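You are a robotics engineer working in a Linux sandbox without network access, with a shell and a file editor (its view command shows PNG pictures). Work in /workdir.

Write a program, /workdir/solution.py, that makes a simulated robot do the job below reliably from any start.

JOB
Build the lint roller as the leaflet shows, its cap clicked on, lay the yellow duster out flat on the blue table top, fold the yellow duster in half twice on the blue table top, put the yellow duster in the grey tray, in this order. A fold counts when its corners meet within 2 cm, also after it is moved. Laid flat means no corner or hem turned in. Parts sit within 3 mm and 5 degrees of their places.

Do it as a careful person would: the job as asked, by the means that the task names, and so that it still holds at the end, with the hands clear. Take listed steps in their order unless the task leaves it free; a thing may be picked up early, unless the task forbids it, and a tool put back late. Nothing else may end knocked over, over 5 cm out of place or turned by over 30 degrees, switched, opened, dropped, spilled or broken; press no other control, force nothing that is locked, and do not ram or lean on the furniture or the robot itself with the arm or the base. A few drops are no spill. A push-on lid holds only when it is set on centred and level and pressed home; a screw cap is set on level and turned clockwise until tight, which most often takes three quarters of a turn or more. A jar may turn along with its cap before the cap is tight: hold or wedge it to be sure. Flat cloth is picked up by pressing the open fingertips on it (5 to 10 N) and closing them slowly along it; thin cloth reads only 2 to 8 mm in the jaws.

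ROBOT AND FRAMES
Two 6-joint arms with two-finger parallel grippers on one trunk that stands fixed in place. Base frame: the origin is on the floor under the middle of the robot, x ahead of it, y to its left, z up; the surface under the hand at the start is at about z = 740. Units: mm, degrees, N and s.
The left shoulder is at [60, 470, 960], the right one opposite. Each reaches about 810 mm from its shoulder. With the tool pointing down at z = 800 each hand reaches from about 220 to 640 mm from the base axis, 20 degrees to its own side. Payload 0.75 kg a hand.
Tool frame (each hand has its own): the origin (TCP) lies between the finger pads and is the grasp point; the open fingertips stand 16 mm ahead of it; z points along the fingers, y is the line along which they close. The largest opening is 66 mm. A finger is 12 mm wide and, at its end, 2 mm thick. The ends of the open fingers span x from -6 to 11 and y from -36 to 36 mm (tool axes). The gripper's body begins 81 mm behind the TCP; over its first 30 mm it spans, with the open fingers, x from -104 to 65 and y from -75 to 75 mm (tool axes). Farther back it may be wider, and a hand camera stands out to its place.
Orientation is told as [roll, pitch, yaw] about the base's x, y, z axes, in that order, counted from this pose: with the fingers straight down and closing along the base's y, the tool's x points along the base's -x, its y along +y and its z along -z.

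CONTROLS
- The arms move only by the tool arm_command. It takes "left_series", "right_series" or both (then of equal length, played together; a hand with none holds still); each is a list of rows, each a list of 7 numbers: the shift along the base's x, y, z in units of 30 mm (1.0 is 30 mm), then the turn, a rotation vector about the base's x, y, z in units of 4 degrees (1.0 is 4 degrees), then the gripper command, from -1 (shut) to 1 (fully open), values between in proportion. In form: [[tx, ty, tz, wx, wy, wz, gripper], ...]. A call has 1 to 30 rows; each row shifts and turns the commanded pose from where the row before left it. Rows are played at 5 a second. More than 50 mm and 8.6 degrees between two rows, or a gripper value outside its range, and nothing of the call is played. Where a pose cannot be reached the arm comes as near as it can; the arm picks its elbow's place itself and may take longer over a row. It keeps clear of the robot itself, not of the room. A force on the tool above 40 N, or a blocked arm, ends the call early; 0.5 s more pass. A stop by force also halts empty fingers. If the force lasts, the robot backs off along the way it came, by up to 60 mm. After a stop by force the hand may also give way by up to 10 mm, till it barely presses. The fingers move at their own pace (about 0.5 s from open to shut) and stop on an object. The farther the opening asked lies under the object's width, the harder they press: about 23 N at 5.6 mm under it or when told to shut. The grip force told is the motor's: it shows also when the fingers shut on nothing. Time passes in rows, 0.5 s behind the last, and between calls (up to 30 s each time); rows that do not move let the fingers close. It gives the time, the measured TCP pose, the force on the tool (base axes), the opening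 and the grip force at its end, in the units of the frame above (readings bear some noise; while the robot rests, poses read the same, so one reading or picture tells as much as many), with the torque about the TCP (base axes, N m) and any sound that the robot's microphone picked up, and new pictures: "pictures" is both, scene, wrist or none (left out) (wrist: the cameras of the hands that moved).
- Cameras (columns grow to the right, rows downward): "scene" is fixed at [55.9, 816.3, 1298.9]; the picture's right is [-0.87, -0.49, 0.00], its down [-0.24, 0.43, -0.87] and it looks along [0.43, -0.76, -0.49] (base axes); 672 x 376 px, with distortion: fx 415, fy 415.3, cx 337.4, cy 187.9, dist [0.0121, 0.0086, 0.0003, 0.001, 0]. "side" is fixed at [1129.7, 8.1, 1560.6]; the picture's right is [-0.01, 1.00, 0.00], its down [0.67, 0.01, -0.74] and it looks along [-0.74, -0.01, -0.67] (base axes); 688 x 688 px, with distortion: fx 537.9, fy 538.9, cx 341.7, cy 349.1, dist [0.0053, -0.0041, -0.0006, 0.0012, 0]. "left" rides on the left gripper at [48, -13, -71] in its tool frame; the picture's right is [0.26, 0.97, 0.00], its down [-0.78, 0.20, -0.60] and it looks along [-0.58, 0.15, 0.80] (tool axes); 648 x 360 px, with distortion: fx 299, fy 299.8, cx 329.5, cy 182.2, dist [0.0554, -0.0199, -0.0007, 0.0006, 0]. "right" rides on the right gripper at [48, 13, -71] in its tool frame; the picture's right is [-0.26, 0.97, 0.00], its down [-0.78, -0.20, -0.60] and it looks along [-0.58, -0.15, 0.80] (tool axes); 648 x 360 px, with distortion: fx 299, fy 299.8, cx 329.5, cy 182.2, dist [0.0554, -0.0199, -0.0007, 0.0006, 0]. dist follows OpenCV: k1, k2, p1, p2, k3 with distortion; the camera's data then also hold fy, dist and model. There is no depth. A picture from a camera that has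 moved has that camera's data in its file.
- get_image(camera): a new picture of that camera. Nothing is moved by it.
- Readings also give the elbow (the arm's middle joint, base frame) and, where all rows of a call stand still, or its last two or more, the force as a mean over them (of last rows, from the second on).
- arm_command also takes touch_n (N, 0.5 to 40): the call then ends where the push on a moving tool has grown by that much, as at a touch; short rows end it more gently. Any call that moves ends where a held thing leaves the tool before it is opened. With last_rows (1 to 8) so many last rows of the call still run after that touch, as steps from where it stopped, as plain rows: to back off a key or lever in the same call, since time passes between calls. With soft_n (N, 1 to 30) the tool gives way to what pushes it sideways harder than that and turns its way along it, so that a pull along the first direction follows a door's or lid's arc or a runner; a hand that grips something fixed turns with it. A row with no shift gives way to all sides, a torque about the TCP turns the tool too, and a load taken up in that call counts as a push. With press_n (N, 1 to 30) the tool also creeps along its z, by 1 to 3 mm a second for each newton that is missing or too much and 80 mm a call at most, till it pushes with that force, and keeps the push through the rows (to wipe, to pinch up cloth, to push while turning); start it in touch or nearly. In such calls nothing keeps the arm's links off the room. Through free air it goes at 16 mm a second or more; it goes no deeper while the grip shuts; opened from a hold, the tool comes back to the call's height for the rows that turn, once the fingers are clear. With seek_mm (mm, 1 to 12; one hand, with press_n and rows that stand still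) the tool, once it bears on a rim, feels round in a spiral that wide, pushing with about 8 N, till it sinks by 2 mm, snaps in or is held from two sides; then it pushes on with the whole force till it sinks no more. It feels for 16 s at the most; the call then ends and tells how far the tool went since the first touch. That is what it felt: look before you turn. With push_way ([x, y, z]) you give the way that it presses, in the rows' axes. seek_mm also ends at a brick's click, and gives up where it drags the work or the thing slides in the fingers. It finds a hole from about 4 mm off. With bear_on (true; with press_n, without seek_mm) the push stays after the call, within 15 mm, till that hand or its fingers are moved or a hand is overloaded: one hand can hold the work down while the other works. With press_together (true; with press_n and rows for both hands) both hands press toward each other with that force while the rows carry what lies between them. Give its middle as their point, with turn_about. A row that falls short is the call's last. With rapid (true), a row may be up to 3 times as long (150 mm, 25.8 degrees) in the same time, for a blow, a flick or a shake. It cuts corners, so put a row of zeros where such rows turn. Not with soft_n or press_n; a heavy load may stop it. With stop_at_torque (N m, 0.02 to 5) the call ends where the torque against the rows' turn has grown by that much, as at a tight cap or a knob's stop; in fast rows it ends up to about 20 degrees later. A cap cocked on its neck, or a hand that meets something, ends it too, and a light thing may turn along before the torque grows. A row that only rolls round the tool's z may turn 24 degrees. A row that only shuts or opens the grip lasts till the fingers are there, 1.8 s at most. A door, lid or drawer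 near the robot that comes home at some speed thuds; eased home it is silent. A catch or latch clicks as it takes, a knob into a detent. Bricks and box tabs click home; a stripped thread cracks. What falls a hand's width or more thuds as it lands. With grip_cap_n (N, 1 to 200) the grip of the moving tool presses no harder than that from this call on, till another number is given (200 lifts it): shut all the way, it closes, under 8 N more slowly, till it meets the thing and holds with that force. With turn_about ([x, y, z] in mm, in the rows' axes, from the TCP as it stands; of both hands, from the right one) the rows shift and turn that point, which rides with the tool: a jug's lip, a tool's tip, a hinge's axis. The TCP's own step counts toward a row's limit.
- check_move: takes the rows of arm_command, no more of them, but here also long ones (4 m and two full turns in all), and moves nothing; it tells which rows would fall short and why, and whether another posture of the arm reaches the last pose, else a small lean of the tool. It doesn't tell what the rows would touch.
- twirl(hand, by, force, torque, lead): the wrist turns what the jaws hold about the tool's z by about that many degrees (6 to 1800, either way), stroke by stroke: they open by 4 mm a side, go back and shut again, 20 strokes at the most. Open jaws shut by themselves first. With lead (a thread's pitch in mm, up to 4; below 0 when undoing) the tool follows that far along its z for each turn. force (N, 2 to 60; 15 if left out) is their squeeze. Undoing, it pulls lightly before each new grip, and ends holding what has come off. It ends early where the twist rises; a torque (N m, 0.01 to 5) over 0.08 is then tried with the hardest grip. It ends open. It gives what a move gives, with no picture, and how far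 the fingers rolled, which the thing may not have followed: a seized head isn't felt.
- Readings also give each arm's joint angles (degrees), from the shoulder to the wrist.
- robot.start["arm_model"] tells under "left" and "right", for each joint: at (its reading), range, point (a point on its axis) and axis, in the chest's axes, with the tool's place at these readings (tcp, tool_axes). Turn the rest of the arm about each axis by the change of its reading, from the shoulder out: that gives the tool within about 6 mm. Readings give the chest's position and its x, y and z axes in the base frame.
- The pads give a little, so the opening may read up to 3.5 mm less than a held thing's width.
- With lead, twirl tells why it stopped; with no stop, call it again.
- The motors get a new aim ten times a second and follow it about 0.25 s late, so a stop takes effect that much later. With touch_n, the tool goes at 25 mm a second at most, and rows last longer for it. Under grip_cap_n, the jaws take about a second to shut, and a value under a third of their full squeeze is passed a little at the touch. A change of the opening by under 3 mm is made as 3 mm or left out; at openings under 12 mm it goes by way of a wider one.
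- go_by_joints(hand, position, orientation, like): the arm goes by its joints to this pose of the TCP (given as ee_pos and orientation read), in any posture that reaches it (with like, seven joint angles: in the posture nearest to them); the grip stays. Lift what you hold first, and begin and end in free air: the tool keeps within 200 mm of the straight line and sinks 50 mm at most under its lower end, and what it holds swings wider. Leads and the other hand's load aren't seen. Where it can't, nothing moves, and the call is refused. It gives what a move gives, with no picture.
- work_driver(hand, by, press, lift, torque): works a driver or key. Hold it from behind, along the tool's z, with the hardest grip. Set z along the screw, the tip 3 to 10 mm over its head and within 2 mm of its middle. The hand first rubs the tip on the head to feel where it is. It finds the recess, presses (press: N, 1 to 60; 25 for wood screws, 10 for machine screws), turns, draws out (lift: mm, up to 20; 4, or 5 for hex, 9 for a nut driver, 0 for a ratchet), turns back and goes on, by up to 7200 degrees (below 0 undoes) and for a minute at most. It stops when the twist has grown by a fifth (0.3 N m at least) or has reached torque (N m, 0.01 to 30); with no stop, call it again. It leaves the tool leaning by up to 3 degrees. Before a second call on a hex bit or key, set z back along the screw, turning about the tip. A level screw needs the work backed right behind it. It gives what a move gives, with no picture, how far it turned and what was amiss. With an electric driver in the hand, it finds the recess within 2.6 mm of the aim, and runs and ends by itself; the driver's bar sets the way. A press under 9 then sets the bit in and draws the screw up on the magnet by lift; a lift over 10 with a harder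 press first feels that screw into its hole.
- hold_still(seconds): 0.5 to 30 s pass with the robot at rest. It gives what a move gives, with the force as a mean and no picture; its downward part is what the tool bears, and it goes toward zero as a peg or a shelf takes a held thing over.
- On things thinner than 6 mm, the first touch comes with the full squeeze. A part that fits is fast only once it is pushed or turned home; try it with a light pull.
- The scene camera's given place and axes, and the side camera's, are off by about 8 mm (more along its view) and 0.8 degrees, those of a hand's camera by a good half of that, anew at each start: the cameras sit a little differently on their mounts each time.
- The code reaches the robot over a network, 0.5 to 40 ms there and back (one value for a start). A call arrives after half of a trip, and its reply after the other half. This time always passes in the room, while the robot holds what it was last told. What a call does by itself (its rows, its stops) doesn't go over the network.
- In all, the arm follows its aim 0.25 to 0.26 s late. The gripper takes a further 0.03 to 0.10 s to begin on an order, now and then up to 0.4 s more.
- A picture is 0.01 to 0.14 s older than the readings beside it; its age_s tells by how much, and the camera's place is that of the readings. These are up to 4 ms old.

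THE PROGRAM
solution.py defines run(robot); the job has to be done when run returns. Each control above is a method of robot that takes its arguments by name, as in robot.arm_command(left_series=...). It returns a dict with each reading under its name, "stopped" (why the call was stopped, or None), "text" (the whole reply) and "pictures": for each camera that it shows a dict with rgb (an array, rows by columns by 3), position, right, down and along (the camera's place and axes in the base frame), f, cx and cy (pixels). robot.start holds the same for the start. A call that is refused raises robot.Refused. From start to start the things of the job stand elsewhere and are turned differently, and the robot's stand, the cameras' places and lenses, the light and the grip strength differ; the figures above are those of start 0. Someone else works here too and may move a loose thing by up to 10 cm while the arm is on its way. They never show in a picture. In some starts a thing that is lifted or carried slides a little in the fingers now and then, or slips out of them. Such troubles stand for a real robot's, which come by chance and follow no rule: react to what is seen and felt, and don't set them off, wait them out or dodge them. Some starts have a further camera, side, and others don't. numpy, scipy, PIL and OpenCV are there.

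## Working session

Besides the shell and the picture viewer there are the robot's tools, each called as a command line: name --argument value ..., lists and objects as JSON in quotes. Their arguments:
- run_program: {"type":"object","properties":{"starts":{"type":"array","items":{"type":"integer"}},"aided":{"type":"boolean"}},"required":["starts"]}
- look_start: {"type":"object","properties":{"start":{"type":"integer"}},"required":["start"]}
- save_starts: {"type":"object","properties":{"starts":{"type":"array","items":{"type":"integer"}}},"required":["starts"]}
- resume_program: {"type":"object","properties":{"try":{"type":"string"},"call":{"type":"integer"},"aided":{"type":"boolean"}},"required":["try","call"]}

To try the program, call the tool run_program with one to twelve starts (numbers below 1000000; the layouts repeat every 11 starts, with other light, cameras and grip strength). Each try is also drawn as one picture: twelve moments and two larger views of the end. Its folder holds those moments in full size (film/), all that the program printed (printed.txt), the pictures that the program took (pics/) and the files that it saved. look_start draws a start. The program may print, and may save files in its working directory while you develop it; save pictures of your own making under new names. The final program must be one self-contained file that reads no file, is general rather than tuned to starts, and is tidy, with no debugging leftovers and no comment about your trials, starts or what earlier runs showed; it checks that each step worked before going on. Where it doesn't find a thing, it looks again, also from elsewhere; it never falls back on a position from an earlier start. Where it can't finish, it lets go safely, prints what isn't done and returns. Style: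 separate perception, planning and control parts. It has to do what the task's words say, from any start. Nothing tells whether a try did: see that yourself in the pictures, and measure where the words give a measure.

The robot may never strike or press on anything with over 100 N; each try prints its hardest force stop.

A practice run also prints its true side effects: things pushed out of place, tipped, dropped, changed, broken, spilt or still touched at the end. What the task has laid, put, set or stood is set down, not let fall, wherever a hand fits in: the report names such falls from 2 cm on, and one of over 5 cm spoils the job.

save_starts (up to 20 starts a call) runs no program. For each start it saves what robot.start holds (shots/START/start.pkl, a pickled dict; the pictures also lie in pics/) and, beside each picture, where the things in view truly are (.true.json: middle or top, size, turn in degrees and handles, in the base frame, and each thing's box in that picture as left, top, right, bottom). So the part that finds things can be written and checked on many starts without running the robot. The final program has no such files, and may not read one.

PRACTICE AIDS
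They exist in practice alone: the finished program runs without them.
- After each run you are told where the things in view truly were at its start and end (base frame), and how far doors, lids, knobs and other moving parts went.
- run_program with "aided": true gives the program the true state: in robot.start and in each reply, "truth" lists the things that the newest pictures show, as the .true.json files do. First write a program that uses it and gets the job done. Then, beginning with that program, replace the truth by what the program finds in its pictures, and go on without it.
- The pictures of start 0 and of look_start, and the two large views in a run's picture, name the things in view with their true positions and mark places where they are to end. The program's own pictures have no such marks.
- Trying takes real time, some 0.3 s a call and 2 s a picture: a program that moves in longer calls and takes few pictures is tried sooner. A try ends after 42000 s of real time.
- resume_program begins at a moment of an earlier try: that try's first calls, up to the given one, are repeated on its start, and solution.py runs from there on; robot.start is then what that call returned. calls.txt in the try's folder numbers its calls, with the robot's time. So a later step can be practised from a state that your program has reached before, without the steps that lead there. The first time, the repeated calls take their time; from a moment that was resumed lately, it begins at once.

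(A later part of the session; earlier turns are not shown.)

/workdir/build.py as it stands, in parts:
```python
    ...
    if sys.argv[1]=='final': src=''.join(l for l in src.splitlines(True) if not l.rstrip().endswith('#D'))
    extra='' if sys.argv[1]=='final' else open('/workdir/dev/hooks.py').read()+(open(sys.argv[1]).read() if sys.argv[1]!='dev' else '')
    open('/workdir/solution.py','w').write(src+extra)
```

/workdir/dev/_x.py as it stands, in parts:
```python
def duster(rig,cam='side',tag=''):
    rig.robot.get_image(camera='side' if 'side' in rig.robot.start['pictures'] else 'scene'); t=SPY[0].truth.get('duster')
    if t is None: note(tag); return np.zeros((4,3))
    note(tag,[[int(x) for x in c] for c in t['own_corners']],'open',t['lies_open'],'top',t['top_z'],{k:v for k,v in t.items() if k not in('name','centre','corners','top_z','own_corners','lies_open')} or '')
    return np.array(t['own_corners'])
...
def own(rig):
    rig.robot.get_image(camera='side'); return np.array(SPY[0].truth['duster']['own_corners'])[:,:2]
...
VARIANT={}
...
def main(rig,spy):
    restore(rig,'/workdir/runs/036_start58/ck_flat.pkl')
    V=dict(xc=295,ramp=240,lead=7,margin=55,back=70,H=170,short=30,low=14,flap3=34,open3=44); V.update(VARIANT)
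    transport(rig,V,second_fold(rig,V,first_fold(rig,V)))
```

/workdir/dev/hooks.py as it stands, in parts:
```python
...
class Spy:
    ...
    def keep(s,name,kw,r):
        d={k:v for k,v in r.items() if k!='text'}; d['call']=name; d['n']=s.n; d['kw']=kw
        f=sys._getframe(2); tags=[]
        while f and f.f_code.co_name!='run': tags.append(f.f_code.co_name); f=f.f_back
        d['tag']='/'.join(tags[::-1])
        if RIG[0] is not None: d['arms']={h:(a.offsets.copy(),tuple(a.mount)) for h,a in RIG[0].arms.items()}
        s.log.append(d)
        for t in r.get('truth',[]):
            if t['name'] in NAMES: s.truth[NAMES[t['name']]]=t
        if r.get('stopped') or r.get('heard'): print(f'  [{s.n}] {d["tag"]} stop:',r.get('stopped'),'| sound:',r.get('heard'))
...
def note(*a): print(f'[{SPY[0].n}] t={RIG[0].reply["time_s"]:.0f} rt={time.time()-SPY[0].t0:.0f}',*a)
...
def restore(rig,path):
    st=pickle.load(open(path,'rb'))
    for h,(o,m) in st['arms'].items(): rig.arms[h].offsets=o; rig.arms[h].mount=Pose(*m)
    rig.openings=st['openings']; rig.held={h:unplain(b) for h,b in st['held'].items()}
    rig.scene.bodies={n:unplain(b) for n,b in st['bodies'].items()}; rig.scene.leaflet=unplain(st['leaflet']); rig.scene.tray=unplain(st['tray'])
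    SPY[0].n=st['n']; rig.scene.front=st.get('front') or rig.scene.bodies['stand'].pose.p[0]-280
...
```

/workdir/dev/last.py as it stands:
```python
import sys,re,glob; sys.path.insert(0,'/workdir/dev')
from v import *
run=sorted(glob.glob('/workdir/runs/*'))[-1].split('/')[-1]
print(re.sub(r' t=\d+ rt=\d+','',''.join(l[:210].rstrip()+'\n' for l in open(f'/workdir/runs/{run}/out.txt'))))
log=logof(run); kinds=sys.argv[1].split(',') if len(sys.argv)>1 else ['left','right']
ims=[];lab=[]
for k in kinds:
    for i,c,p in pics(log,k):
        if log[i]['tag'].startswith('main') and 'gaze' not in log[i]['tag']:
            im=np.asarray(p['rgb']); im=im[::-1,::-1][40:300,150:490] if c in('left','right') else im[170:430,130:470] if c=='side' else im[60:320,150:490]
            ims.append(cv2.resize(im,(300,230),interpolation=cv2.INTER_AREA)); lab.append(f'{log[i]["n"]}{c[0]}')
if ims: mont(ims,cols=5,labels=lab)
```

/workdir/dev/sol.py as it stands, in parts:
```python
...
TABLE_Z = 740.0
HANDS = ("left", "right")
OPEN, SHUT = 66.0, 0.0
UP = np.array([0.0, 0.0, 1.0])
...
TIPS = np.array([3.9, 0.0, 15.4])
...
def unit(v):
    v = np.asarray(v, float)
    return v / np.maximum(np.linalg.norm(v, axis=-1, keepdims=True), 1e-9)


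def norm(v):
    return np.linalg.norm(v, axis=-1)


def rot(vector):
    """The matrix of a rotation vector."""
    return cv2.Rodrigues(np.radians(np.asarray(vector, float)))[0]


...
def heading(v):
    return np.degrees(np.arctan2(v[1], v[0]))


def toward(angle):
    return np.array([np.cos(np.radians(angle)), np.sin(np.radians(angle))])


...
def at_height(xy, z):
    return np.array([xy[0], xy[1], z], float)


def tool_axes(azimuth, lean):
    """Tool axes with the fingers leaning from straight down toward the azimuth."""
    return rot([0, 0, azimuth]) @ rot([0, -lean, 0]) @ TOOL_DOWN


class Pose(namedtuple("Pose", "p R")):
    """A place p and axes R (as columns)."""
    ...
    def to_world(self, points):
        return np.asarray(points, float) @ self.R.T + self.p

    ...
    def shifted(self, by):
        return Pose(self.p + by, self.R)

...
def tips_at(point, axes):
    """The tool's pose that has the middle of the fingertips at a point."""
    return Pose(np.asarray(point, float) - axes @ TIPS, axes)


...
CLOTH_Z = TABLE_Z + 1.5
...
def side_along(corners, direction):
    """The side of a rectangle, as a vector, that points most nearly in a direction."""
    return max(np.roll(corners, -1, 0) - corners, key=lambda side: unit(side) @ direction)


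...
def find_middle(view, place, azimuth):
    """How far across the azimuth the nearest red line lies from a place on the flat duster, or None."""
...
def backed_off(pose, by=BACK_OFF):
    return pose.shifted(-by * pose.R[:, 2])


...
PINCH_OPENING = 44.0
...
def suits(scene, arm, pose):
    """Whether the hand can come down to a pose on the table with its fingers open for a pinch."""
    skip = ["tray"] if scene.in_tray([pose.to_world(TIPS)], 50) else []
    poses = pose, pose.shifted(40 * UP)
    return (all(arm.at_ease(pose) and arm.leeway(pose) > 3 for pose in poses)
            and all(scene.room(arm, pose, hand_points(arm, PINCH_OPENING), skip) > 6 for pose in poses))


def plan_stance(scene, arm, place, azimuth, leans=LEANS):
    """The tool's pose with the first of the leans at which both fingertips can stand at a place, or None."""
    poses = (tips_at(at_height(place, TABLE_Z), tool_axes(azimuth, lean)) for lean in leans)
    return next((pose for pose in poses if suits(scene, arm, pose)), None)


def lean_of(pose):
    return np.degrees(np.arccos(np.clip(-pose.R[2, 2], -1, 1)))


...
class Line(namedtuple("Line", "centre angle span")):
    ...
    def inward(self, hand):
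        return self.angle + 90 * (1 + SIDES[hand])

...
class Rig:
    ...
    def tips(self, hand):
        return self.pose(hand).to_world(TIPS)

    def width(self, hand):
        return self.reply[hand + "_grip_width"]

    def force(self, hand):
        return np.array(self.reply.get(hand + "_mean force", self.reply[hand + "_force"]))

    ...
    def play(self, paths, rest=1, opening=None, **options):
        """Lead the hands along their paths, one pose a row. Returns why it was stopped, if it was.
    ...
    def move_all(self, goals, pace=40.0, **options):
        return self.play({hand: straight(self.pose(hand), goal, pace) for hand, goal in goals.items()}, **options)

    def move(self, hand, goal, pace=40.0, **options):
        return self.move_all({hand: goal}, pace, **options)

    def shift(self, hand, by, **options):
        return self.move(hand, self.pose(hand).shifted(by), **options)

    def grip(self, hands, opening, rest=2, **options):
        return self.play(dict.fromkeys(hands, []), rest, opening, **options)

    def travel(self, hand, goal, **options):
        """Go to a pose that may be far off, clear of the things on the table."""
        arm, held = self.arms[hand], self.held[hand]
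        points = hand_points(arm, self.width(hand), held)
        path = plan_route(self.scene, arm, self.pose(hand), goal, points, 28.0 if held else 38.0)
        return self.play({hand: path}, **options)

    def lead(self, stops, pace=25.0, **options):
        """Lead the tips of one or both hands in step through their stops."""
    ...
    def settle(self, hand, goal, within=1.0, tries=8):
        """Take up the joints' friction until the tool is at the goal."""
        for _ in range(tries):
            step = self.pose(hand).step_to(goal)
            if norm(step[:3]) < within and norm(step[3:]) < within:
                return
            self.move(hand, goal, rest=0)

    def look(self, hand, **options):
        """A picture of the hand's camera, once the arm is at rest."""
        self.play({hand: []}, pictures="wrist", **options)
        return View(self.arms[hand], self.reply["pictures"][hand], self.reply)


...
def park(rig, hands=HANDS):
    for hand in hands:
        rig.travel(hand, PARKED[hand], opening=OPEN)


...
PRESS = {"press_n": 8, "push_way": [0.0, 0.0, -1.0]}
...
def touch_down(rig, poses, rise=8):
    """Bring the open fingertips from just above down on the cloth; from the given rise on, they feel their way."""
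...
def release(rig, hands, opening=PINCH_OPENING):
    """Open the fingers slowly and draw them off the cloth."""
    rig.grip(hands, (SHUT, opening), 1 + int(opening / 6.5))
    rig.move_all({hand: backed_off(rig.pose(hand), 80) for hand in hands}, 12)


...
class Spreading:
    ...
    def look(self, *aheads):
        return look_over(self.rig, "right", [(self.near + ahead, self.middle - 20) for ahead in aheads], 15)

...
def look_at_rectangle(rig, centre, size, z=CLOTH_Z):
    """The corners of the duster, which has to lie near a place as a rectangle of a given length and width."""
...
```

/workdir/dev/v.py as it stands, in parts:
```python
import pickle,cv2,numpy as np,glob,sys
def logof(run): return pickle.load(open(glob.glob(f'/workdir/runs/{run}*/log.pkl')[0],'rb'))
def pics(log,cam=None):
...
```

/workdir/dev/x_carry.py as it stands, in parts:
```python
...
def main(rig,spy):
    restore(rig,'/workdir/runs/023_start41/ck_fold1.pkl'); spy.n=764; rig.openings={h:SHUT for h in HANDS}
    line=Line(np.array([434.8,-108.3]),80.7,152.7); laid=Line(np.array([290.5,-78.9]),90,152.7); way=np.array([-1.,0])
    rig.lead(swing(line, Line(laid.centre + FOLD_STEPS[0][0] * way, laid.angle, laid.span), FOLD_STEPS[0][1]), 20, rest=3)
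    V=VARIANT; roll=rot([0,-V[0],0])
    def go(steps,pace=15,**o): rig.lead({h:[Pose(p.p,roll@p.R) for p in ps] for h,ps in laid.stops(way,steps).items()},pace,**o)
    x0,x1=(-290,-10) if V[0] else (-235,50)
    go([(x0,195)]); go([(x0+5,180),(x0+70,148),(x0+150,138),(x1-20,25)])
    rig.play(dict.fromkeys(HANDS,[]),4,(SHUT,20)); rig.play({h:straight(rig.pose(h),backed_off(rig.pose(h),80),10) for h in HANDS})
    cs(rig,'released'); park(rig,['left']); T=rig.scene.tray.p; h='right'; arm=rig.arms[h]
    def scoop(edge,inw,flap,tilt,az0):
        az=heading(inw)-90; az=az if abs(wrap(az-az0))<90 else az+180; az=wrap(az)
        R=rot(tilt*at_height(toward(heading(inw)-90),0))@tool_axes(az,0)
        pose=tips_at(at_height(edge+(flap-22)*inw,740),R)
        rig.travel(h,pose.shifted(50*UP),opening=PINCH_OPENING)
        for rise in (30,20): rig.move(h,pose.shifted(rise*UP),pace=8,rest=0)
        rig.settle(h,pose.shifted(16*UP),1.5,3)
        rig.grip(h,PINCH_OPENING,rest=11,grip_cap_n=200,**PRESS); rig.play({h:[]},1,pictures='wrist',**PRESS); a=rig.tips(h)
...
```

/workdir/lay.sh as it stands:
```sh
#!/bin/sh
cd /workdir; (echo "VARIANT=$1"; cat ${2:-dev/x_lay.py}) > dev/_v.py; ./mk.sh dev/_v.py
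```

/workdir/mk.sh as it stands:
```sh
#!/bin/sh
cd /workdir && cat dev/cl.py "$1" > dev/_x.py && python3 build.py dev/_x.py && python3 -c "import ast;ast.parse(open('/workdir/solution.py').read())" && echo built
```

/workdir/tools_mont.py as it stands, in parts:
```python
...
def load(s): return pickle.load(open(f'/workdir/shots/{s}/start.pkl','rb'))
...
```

```bash
cd /workdir && python3 - <<'E'
import re
s=open('dev/hooks.py').read()
s=s.replace("        s.log.append(d)\n","        if d.get('pictures'): d['pictures']={c:{**p,'rgb':cv2.imencode('.jpg',np.asarray(p['rgb']),[1,95,cv2.IMWRITE_JPEG_SAMPLING_FACTOR,cv2.IMWRITE_JPEG_SAMPLING_FACTOR_444])[1]} for c,p in d['pictures'].items()}\n        s.log.append(d)\n")
open('dev/hooks.py','w').write(s)
s=open('dev/v.py').read()
s=s.replace("def logof(run): return pickle.load(open(glob.glob(f'/workdir/runs/{run}*/log.pkl')[0],'rb'))","""class Pic(dict):
    def __getitem__(s,k):
        v=dict.__getitem__(s,k)
        return cv2.imdecode(v,1) if k=='rgb' and np.ndim(v)<3 else v
def logof(run):
    log=pickle.load(open(glob.glob(f'/workdir/runs/{run}*/log.pkl')[0],'rb'))
    for d in log:
        if d.get('pictures'): d['pictures']={c:Pic(p) for c,p in d['pictures'].items()}
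    return log""")
open('dev/v.py','w').write(s)
E
cat > dev/x_g1.py <<'E'
def edge_axes(inward,tilt,az,lean): return rot(tilt*at_height(toward(heading(inward)-90),0))@tool_axes(az,lean)
def main(rig,spy):
    restore(rig,'/workdir/runs/036_start58/ck_flat.pkl'); SPY[0].n=738
    V=dict(flap=17,tilt=4,open=44); V.update(VARIANT)
    c=duster(rig,tag='start'); way=toward(0); h='left'
    corner=np.array([260,-21.])
    for flap,y in V['trials']:
        pose=tips_at(at_height(np.array([263+flap-22,y]),TABLE_Z),edge_axes(way,V['tilt'],-90,20))
        note(suits(rig.scene,rig.arms[h],pose))
        rig.travel(h,backed_off(pose,42),opening=PINCH_OPENING)
        touch_down(rig,{h:pose},12); rig.look(h,**PRESS); note('down',rig.pose(h).p-pose.p,rig.tips(h))
        for k in range(4):
            a,b=44-11*k,33-11*k
            rig.play({h:[rig.pose(h).shifted(s*at_height(5.5*way,0)) for s in (.33,.66,1)]},0,(a-3.6,b),**PRESS); rig.look(h,**PRESS); note(k,rig.tips(h),rig.width(h))
        rig.grip([h],SHUT); duster(rig,tag='gripped')
        rig.shift(h,40*UP,pace=8); rig.look(h); note(rig.tips(h),rig.width(h)); duster(rig,tag='up')
        rig.shift(h,-36*UP,pace=8)
        rig.move_all({h:rig.pose(h).shifted(at_height(-20*way,0))},2.5,rest=0,opening=(SHUT,12)); rig.look(h)
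        rig.move(h,backed_off(rig.pose(h),42),10); rig.look(h); duster(rig,tag='released')
    # friction test: press on the top layer in the middle of the hem side and drag it across
    for x,f in ((575,2),(575,8)):
        c=own(rig); pose=plan_stance(rig.scene,rig.arms[h],np.array([x,-45.]),-45); note('lean',lean_of(pose))
        rig.travel(h,backed_off(pose,30),opening=SHUT); rig.move(h,pose.shifted(8*UP),6)
        P=dict(press_n=f,push_way=[0,0,-1]); rig.grip([h],SHUT,10,**P); a=rig.tips(h); duster(rig,tag=f'pressed {f}')
        rig.move(h,rig.pose(h).shifted([8,-10,0]),2,**P); note('moved',rig.tips(h)-a,rig.force(h)); duster(rig,tag='dragged'); rig.look(h,**P)
        rig.move(h,backed_off(rig.pose(h),30),10); duster(rig,tag='off')
E
./lay.sh "dict(trials=[(17,-38)])" dev/x_g1.py
```

```text
built
```

resume_program --try "039_start58" --call 738 --aided true

```text
start 58: the program ran to its end; ended at 1176 s after 29 calls; force stops 0; side effects: none; picture: runs/041_start58/film.png
truly, at the start (base frame, mm): roller drum middle [322.0, 168.0, 784.0], turned -48.0 degrees; bearing ring middle [306.0, 338.0, 746.0], turned -147.0 degrees; fresh lint roll middle [402.0, 222.0, 790.0], turned 15.0 degrees; roller cover middle [610.0, 371.0, 802.0], turned -35.0 degrees; roller end cap middle [212.0, 192.0, 749.0], turned 137.0 degrees; yellow duster middle [517.0, -117.0, 762.0], its own corners [[605.0, -31.0, 768.0], [506.0, -91.0, 741.0], [398.0, -151.0, 741.0], [585.0, -128.0, 768.0]], 20% lying open; blue table top top [560.0, -45.0, 740.0], turned -90.0 degrees; tray top [390.0, -390.0, 744.0], turned -90.0 degrees; lint roller handle middle [490.0, 225.0, 849.0], turned -90.0 degrees
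truly, at the end (base frame, mm): roller cover middle [488.0, 224.0, 903.0], turned 15.0 degrees; yellow duster middle [425.0, -98.0, 743.0], its own corners [[255.0, -13.0, 755.0], [594.0, -4.0, 743.0], [607.0, -20.0, 744.0], [248.0, -20.0, 742.0]], 50% lying open; blue table top top [560.0, -45.0, 740.0], turned -90.0 degrees; tray top [390.0, -390.0, 744.0], turned -90.0 degrees; lint roller handle middle [489.0, 225.0, 849.0], turned -90.0 degrees; grey tray middle [390.0, -390.0, 755.0], turned -90.0 degrees
```

```bash
cd /workdir; python3 dev/last.py left
```

```text
[739] start [[260, -20, 744], [613, -13, 743], [623, -27, 743], [265, -26, 741]] open 0.5 top 761.0
[739] False
[747] down [-0.5  4.1 17.4] [257.4 -33.8 757.4]
[749] 0 [262.2 -34.5 745.7] 32.7
[751] 1 [268.  -39.4 743.9] 22.1
[753] 2 [274.4 -42.5 744.4] 10.6
[755] 3 [277.3 -44.2 744.4] 2.0
[757] gripped [[281, -29, 741], [610, -11, 743], [622, -27, 743], [280, -32, 740]] open 0.49 top 759.0
[759] [279.8 -34.7 769. ] 1.7
[760] up [[283, -20, 765], [610, -11, 743], [622, -27, 743], [273, -24, 742]] open 0.49 top 779.0
[766] released [[255, -13, 755], [594, -4, 743], [607, -20, 744], [248, -20, 742]] open 0.5 top 760.0
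Traceback (most recent call last):
  File "solution.py", line 2397, in run
    try: main(rig,spy)
         ~~~~^^^^^^^^^
  File "solution.py", line 2450, in main
    c=own(rig); pose=plan_stance(rig.scene,rig.arms[h],np.array([x,-45.]),-45); note('lean',lean_of(pose))
                                                                                            ~~~~~~~^^^^^^
  File "solution.py", line 1142, in lean_of
    return np.degrees(np.arccos(np.clip(-pose.R[2, 2], -1, 1)))
                                         ^^^^^^
AttributeError: 'NoneType' object has no attribute 'R'
```

View /workdir/view/m.png

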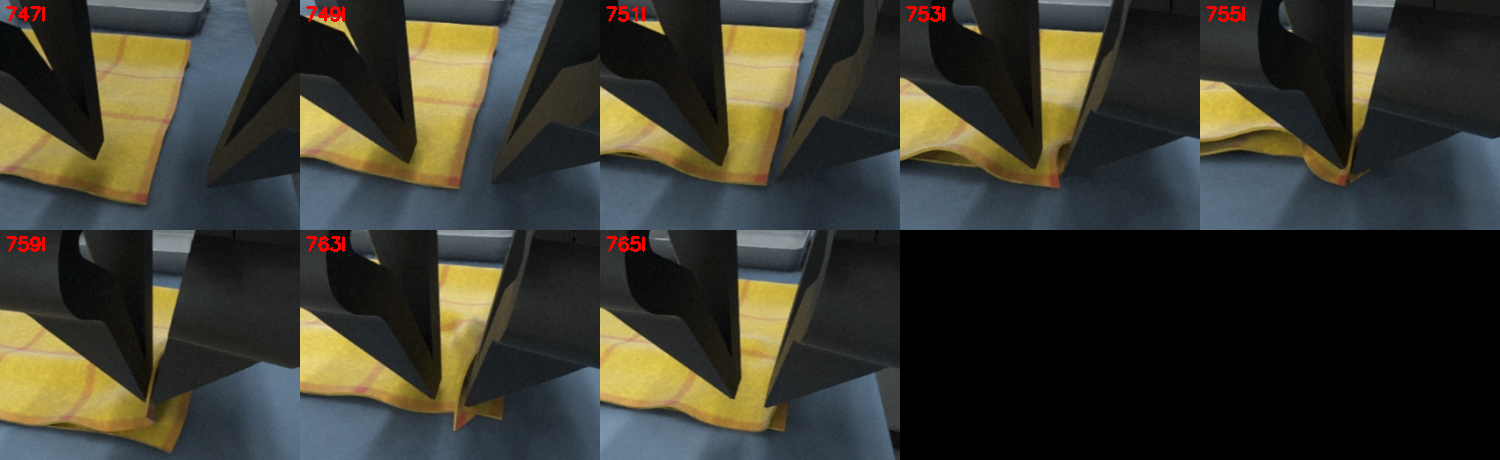

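```bash
cd /workdir && cat > dev/x_g2.py <<'E'
def main(rig,spy):
    restore(rig,'/workdir/runs/036_start58/ck_flat.pkl'); SPY[0].n=738
    c=duster(rig,tag='start'); h='left'
    for p,f,d in VARIANT:
        pose=plan_stance(rig.scene,rig.arms[h],np.array(p,float),-30); note('lean',lean_of(pose))
        rig.travel(h,backed_off(pose,30),opening=SHUT); rig.move(h,pose.shifted(8*UP),6); rig.settle(h,pose.shifted(8*UP),1.5,3)
        P=dict(press_n=f,push_way=[0,0,-1]); rig.grip([h],SHUT,10,**P); a=rig.tips(h); duster(rig,tag=f'pressed {f} {a}')
        rig.move(h,rig.pose(h).shifted([*d,0]),2,**P); note('moved',rig.tips(h)-a,rig.force(h)); duster(rig,tag='dragged'); rig.look(h,**P)
        rig.move(h,backed_off(rig.pose(h),30),10); duster(rig,tag='off')
E
./lay.sh "[((290,-45),2,(-10,0)),((290,-45),8,(0,12)),((285,-35),3,(10,-10)),((590,-45),3,(10,0)),((590,-40),3,(0,-12))]" dev/x_g2.py
```

```text
built
```

resume_program --try "039_start58" --call 738 --aided true

```text
start 58: the program ran to its end; ended at 1183 s after 33 calls; force stops 0; side effects: none; picture: runs/042_start58/film.png
truly, at the start (base frame, mm): roller drum middle [322.0, 168.0, 784.0], turned -48.0 degrees; bearing ring middle [306.0, 338.0, 746.0], turned -147.0 degrees; fresh lint roll middle [402.0, 222.0, 790.0], turned 15.0 degrees; roller cover middle [610.0, 371.0, 802.0], turned -35.0 degrees; roller end cap middle [212.0, 192.0, 749.0], turned 137.0 degrees; yellow duster middle [517.0, -117.0, 762.0], its own corners [[605.0, -31.0, 768.0], [506.0, -91.0, 741.0], [398.0, -151.0, 741.0], [585.0, -128.0, 768.0]], 20% lying open; blue table top top [560.0, -45.0, 740.0], turned -90.0 degrees; tray top [390.0, -390.0, 744.0], turned -90.0 degrees; lint roller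 handle middle [490.0, 225.0, 849.0], turned -90.0 degrees
truly, at the end (base frame, mm): roller cover middle [488.0, 224.0, 903.0], turned 15.0 degrees; yellow duster middle [434.0, -100.0, 743.0], its own corners [[255.0, -13.0, 743.0], [605.0, -10.0, 743.0], [615.0, -25.0, 743.0], [261.0, -19.0, 741.0]], 50% lying open; blue table top top [560.0, -45.0, 740.0], turned -90.0 degrees; tray top [390.0, -390.0, 744.0], turned -90.0 degrees; lint roller handle middle [489.0, 225.0, 849.0], turned -90.0 degrees; grey tray middle [390.0, -390.0, 755.0], turned -90.0 degrees
```

```bash
cd /workdir; python3 dev/last.py left
```

```text
[739] start [[260, -20, 744], [613, -13, 743], [623, -27, 743], [265, -26, 741]] open 0.5 top 761.0
[739] lean 0.0
[746] pressed 2 [291.7 -48.8 743.6] [[263, -25, 748], [613, -13, 743], [623, -27, 743], [267, -30, 741]] open 0.49 top 761.0
[747] moved [-1.9  0.7 -0. ] [ 6.1 -9.1  6. ]
[748] dragged [[261, -25, 749], [613, -13, 743], [623, -27, 743], [265, -30, 741]] open 0.5 top 761.0
[751] off [[253, -20, 743], [607, -10, 743], [617, -24, 743], [258, -26, 741]] open 0.51 top 761.0
[751] lean 0.0
[756] pressed 8 [292.7 -49.6 743.2] [[255, -23, 747], [607, -10, 743], [617, -24, 743], [260, -29, 741]] open 0.5 top 761.0
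[757] moved [-1.2  4.6  0.3] [ 2.4 -8.1 10.4]
[758] dragged [[254, -19, 749], [607, -10, 743], [617, -24, 743], [259, -25, 741]] open 0.51 top 761.0
[761] off [[252, -5, 743], [606, -11, 743], [615, -25, 743], [257, -12, 741]] open 0.51 top 761.0
[761] lean 0.0
[766] pressed 3 [286.  -39.1 743.2] [[254, -8, 746], [605, -11, 743], [615, -25, 743], [259, -15, 742]] open 0.5 top 761.0
[767] moved [ 7.1 -9.9  0.2] [-5.9 10.9  5.4]
[768] dragged [[261, -19, 748], [605, -10, 743], [615, -25, 743], [266, -25, 742]] open 0.49 top 758.0
[771] off [[255, -13, 743], [605, -10, 743], [615, -25, 743], [261, -19, 741]] open 0.5 top 758.0
Traceback (most recent call last):
  File "solution.py", line 2397, in run
    try: main(rig,spy)
         ~~~~^^^^^^^^^
  File "solution.py", line 2433, in main
    pose=plan_stance(rig.scene,rig.arms[h],np.array(p,float),-30); note('lean',lean_of(pose))
                                                                               ~~~~~~~^^^^^^
  File "solution.py", line 1142, in lean_of
    return np.degrees(np.arccos(np.clip(-pose.R[2, 2], -1, 1)))
                                         ^^^^^^
AttributeError: 'NoneType' object has no attribute 'R'
```

```bash
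cd /workdir && cat > dev/x_m2.py <<'E'
def edge_axes(inward,tilt,az,lean): return rot(tilt*at_height(toward(heading(inward)-90),0))@tool_axes(az,lean)
def gaps(rig,tag):
    c=duster(rig,tag=tag); note('GAPS',np.sort(norm(c[:,None]-c[None])[np.triu_indices(4,1)]),'rel',(c-c.mean(0)).round().tolist())
def main(rig,spy):
    restore(rig,'/workdir/runs/036_start58/ck_flat.pkl'); SPY[0].n=737
    V=dict(flap=(32,32),tilt=(4,3),lean=28,lead=20,drag=30,low=22); V.update(VARIANT)
    corners=look_at_rectangle(rig,np.array([385,-50.]),(350,175)); park(rig,['right'])
    way=unit(side_along(corners,toward(-90))); out=toward(heading(way)+90); mid=corners.mean(0)-V['lead']/2*way
    half=norm(side_along(corners,out))/2; inward={'left':out,'right':-out}; az={'left':heading(way),'right':heading(-way)}
    flap=dict(zip(HANDS,V['flap'])); tilt=dict(zip(HANDS,V['tilt']))
    poses={h:tips_at(at_height(mid+(flap[h]-22-half)*inward[h],TABLE_Z),edge_axes(inward[h],tilt[h],az[h],V['lean'])) for h in HANDS}
    for h in HANDS:
        note(h,suits(rig.scene,rig.arms[h],poses[h]),poses[h].to_world(TIPS))
        rig.travel(h,backed_off(poses[h],42),opening=PINCH_OPENING)
    touch_down(rig,poses,12)
    for h in HANDS: rig.look(h,**PRESS); note('down',h,rig.pose(h).p-poses[h].p)
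    shares=np.linspace(.1,1,10)
    rig.play({h:[rig.pose(h).shifted(s*at_height(22*inward[h],0)) for s in shares] for h in HANDS},0,(PINCH_OPENING,SHUT),**PRESS); rig.grip(HANDS,SHUT)
    for h in HANDS: rig.look(h); note('shut',h,rig.tips(h),rig.width(h))
    duster(rig,tag='gripped')
    base={h:rig.tips(h)[:2] for h in HANDS}
    def go(steps,pace=12): rig.lead({h:[Pose(at_height(base[h]+s*way,TABLE_Z+z),tool_axes(az[h],V['lean'])) for s,z in steps] for h in HANDS},pace)
    go([(0,60)]); duster(rig,tag='60'); [rig.look(h) for h in HANDS]
    go([(0,200)]); gaps(rig,'lifted'); [rig.look(h) for h in HANDS]
    go([(-100,195)]); duster(rig,tag='back')
    go([(-85,170),(-50,145),(70-V['drag'],V['low']+10)]); gaps(rig,'ramp')
    go([(75,V['low'])],8); gaps(rig,'dragged'); [rig.look(h) for h in HANDS]; note([rig.tips(h) for h in HANDS])
    release(rig,HANDS,20); gaps(rig,'released'); park(rig)
    look_at_rectangle(rig,mid-10*way,(175,175),CLOTH_Z+6)
E
./lay.sh "dict()" dev/x_m2.py
```

```text
built
```

resume_program --try "040_start58" --call 737 --aided true

```text
start 58: the program ran to its end; ended at 1213 s after 51 calls; force stops 0; side effects: none; picture: runs/043_start58/film.png
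truly, at the start (base frame, mm): roller drum middle [322.0, 168.0, 784.0], turned -48.0 degrees; bearing ring middle [306.0, 338.0, 746.0], turned -147.0 degrees; fresh lint roll middle [402.0, 222.0, 790.0], turned 15.0 degrees; roller cover middle [610.0, 371.0, 802.0], turned -35.0 degrees; roller end cap middle [212.0, 192.0, 749.0], turned 137.0 degrees; yellow duster middle [517.0, -117.0, 762.0], its own corners [[605.0, -31.0, 768.0], [506.0, -91.0, 741.0], [398.0, -151.0, 741.0], [585.0, -128.0, 768.0]], 20% lying open; blue table top top [560.0, -45.0, 740.0], turned -90.0 degrees; tray top [390.0, -390.0, 744.0], turned -90.0 degrees; lint roller handle middle [490.0, 225.0, 849.0], turned -90.0 degrees
truly, at the end (base frame, mm): roller cover middle [488.0, 224.0, 903.0], turned 15.0 degrees; yellow duster middle [392.0, -54.0, 748.0], its own corners [[483.0, 43.0, 743.0], [473.0, -28.0, 741.0], [454.0, -35.0, 741.0], [468.0, 39.0, 741.0]], 26% lying open; blue table top top [560.0, -45.0, 740.0], turned -90.0 degrees; tray top [390.0, -390.0, 744.0], turned -90.0 degrees; lint roller handle middle [489.0, 225.0, 849.0], turned -90.0 degrees; grey tray middle [390.0, -390.0, 755.0], turned -90.0 degrees
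```

```bash
cd /workdir; python3 dev/last.py left,right,side
```

```text
[744] RECT (350, 175) sides [172.5 355.  173.9 358.5] faults [23.4  6.1] [[477, 125, 746], [471, -226, 744], [467, -230, 743], [466, 127, 742]] open 0.5 top 756.0
[744] GAPS [  5.7  11.9 351.1 353.  355.2 357. ]
[745] left True [310.4 -42.5 740. ]
[746] right True [462.9 -44.8 740. ]
[756] down left [0.6 3.2 5. ]
[757] down right [-3.1 -3.   3.9]
[760] shut left [331.4 -47.5 744.9] 2.0
[761] shut right [454.2 -42.7 744.8] 3.6
[762] gripped [[478, 126, 746], [488, -213, 744], [484, -219, 743], [467, 127, 741]] open 0.44 top 759.0
[763] SHORT right [437.4 -47.7 772.9] [454.2 -42.7 800. ] time_s: 1174.5
left_ee_pos: [331.8, -31.2, 795.7]
left_orientation: [-1.8, -24.9, -87.8]
left_force: [0.0, -0.8, -5.0]
left_ft_torque: [-0.07, -0.08, -0.04]
left_grip_width: 2.0
left_finger_force: 17.
[764] 60 [[482, 114, 749], [484, -206, 744], [480, -212, 742], [472, 116, 741]] open 0.4 top 794.0
[768] lifted [[476, 47, 811], [492, -81, 786], [472, -87, 761], [473, 27, 798]] open 0.16 top 948.0
[768] GAPS [ 24.   32.6 110.3 119.9 131.4 143.1] rel [[-2.0, 70.0, 22.0], [14.0, -58.0, -3.0], [-6.0, -64.0, -28.0], [-5.0, 50.0, 9.0]]
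[772] back [[474, 137, 814], [477, 15, 783], [454, 13, 759], [469, 117, 801]] open 0.14 top 953.0
[774] ramp [[484, 66, 744], [472, -2, 741], [454, -13, 741], [468, 63, 741]] open 0.24 top 786.0
[774] GAPS [16.6 21.1 65.1 69.1 77.3 84.6] rel [[14.0, 38.0, 2.0], [2.0, -30.0, -1.0], [-16.0, -42.0, -1.0], [-2.0, 34.0, -1.0]]
[776] dragged [[484, 42, 743], [472, -28, 742], [454, -35, 741], [468, 39, 741]] open 0.25 top 774.0
[776] GAPS [16.4 19.3 67.1 71.  75.3 82.7] rel [[14.0, 38.0, 1.0], [2.0, -32.0, 0.0], [-16.0, -40.0, -1.0], [-2.0, 34.0, -1.0]]
[778] [array([ 331.9, -123. ,  761.7]), array([ 452.8, -117.3,  758.6])]
[781] released [[483, 43, 743], [473, -28, 741], [454, -35, 741], [468, 39, 741]] open 0.26 top 777.0
[781] GAPS [15.7 20.2 67.2 71.7 75.3 83.2] rel [[14.0, 38.0, 2.0], [4.0, -33.0, -0.0], [-16.0, -40.0, -0.0], [-2.0, 34.0, -0.0]]
[788] RECT (175, 175) sides [175.  170.5 175.8 184.6] faults [ 9.6 12.7] [[483, 43, 743], [473, -28, 741], [454, -35, 741], [468, 39, 741]] open 0.26 top 777.0
[788] GAPS [15.7 20.2 67.2 71.7 75.3 83.2]
```

View /workdir/view/m.png

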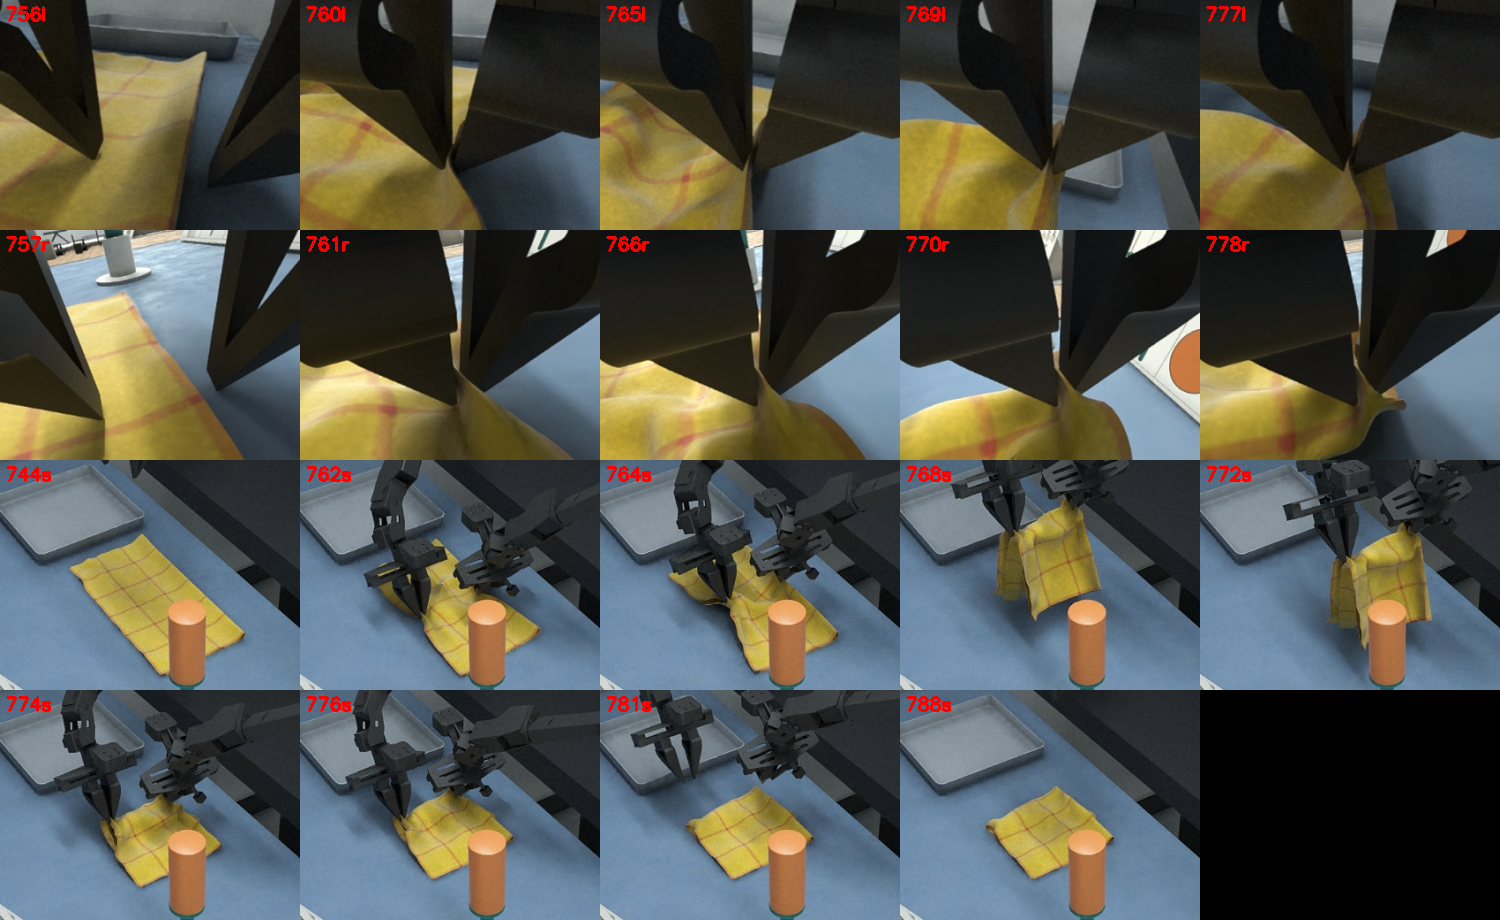

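```bash
cd /workdir && cat > dev/x_m3.py <<'E'
def gaps(rig,tag):
    c=duster(rig,tag=tag); note('GAPS',np.sort(norm(c[:,None,:2]-c[None,:,:2])[np.triu_indices(4,1)]),'rel',(c-c.mean(0)).round().astype(int).tolist())
def main(rig,spy):
    restore(rig,'/workdir/runs/036_start58/ck_flat.pkl'); SPY[0].n=737
    V=dict(open=44,shut=7,lead=0,drag=40,low=22,roll=30,off=0); V.update(VARIANT); h='right'
    corners=look_at_rectangle(rig,np.array([385,-50.]),(350,175))
    way=unit(side_along(corners,toward(-90))); az=heading(way)+90; mid=corners.mean(0)-V['lead']/2*way+V['off']*toward(az)
    pose=tips_at(at_height(mid,TABLE_Z),tool_axes(az,0)); note(suits(rig.scene,rig.arms[h],pose),mid)
    rig.travel(h,backed_off(pose,42),opening=V['open'])
    globals()['PINCH_OPENING']=V['open']
    touch_down(rig,{h:pose},12); v=rig.look(h,**PRESS); note('down',rig.pose(h).p-pose.p,find_middle(v,rig.tips(h)[:2],az))
    rig.play({h:[]},10,(V['open'],V['shut']),**PRESS); rig.grip([h],V['shut'])
    rig.look(h); note('shut',rig.tips(h),rig.width(h),rig.reply[h+'_finger_force']); duster(rig,tag='gripped')
    base=rig.tips(h)[:2]
    def go(steps,pace=12): rig.lead({h:[Pose(at_height(base+s*way,TABLE_Z+z),rot(r*at_height(toward(az),0))@tool_axes(az,0)) for s,z,r in steps]},pace)
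    go([(0,60,0)]); duster(rig,tag='60'); rig.look(h); note(rig.width(h))
    go([(0,210,0)]); gaps(rig,'lifted'); rig.look(h); R=V['roll']
    go([(-110,200,R)]); gaps(rig,'back')
    go([(-95,175,R),(-50,145,R),(70,V['low']+10,R)]); gaps(rig,'ramp')
    go([(70+V['drag'],V['low'],R)],8); gaps(rig,'dragged'); rig.look(h)
    rig.grip([h],(V['shut'],20),4); rig.move(h,backed_off(rig.pose(h),80),12); gaps(rig,'released')
    look_at_rectangle(rig,mid+30*way,(175,175),CLOTH_Z+6)
E
./lay.sh "dict()" dev/x_m3.py
```

```text
built
```

resume_program --try "040_start58" --call 737 --aided true

```text
start 58: the program ran to its end; ended at 1185 s after 38 calls; force stops 0; side effects: none; picture: runs/044_start58/film.png
truly, at the start (base frame, mm): roller drum middle [322.0, 168.0, 784.0], turned -48.0 degrees; bearing ring middle [306.0, 338.0, 746.0], turned -147.0 degrees; fresh lint roll middle [402.0, 222.0, 790.0], turned 15.0 degrees; roller cover middle [610.0, 371.0, 802.0], turned -35.0 degrees; roller end cap middle [212.0, 192.0, 749.0], turned 137.0 degrees; yellow duster middle [517.0, -117.0, 762.0], its own corners [[605.0, -31.0, 768.0], [506.0, -91.0, 741.0], [398.0, -151.0, 741.0], [585.0, -128.0, 768.0]], 20% lying open; blue table top top [560.0, -45.0, 740.0], turned -90.0 degrees; tray top [390.0, -390.0, 744.0], turned -90.0 degrees; lint roller handle middle [490.0, 225.0, 849.0], turned -90.0 degrees
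truly, at the end (base frame, mm): roller cover middle [488.0, 224.0, 903.0], turned 15.0 degrees; yellow duster middle [388.0, -48.0, 744.0], its own corners [[485.0, 101.0, 747.0], [476.0, -208.0, 744.0], [471.0, -215.0, 743.0], [467.0, 127.0, 742.0]], 48% lying open; blue table top top [560.0, -45.0, 740.0], turned -90.0 degrees; tray top [390.0, -390.0, 744.0], turned -90.0 degrees; lint roller handle middle [489.0, 225.0, 849.0], turned -90.0 degrees; grey tray middle [390.0, -390.0, 755.0], turned -90.0 degrees
```

```bash
cd /workdir; python3 dev/last.py right,side
```

```text
[744] RECT (350, 175) sides [172.1 355.5 174.7 358.5] faults [25.9  6.1] [[477, 125, 746], [471, -226, 744], [467, -230, 743], [466, 127, 742]] open 0.5 top 756.0
[744] GAPS [  5.7  11.9 351.1 353.  355.2 357. ]
[744] True [386.5 -53.5]
[750] down [1.1 0.  2.8] -1.5
[753] shut [391.2 -51.4 742.4] 6.9 0.1
[754] gripped [[479, 117, 750], [474, -207, 744], [470, -211, 743], [466, 131, 742]] open 0.47 top 765.0
[756] 60 [[485, 101, 747], [476, -208, 744], [471, -215, 743], [467, 127, 742]] open 0.48 top 768.0
[757] 7.3
[759] lifted [[485, 101, 747], [476, -208, 744], [471, -215, 743], [467, 127, 742]] open 0.48 top 768.0
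[759] GAPS [  8.6  31.6 309.1 316.3 335.1 342. ] rel [[10, 150, 3], [1, -159, 0], [-4, -166, -1], [-8, 176, -2]]
[762] back [[485, 101, 747], [476, -208, 744], [471, -215, 743], [467, 127, 742]] open 0.48 top 768.0
[762] GAPS [  8.6  31.6 309.1 316.3 335.1 342. ] rel [[10, 150, 3], [1, -159, 0], [-4, -166, -1], [-8, 176, -2]]
[764] ramp [[485, 101, 747], [476, -208, 744], [471, -215, 743], [467, 127, 742]] open 0.48 top 768.0
[764] GAPS [  8.6  31.6 309.1 316.3 335.1 342. ] rel [[10, 150, 3], [1, -159, 0], [-4, -166, -1], [-8, 176, -2]]
[766] dragged [[485, 101, 747], [476, -208, 744], [471, -215, 743], [467, 127, 742]] open 0.48 top 768.0
[766] GAPS [  8.6  31.6 309.1 316.3 335.1 342. ] rel [[10, 150, 3], [1, -159, 0], [-4, -166, -1], [-8, 176, -2]]
[770] released [[485, 101, 747], [476, -208, 744], [471, -215, 743], [467, 127, 742]] open 0.48 top 768.0
[770] GAPS [  8.6  31.6 309.1 316.3 335.1 342. ] rel [[10, 150, 3], [1, -159, 0], [-4, -166, -1], [-8, 176, -2]]
[775] RECT (175, 175) sides [171.1 334.3 172.4 342. ] faults [14.9 11.5] [[485, 101, 747], [476, -208, 744], [471, -215, 743], [467, 127, 742]] open 0.48 top 768.0
[775] GAPS [  8.7  32.  309.1 316.3 335.1 342. ]
Traceback (most recent call last):
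  File "solution.py", line 2397, in run
    try: main(rig,spy)
         ~~~~^^^^^^^^^
  File "solution.py", line 2450, in main
    look_at_rectangle(rig,mid+30*way,(175,175),CLOTH_Z+6)
    ~~~~~~~~~~~~~~~~~^^^^^^^^^^^^^^^^^^^^^^^^^^^^^^^^^^^^
  File "solution.py", line 2157, in look_at_rectangle
    raise Setback("the duster doesn't lie as it should")
<run_path>.Setback: the duster doesn't lie as it should
```

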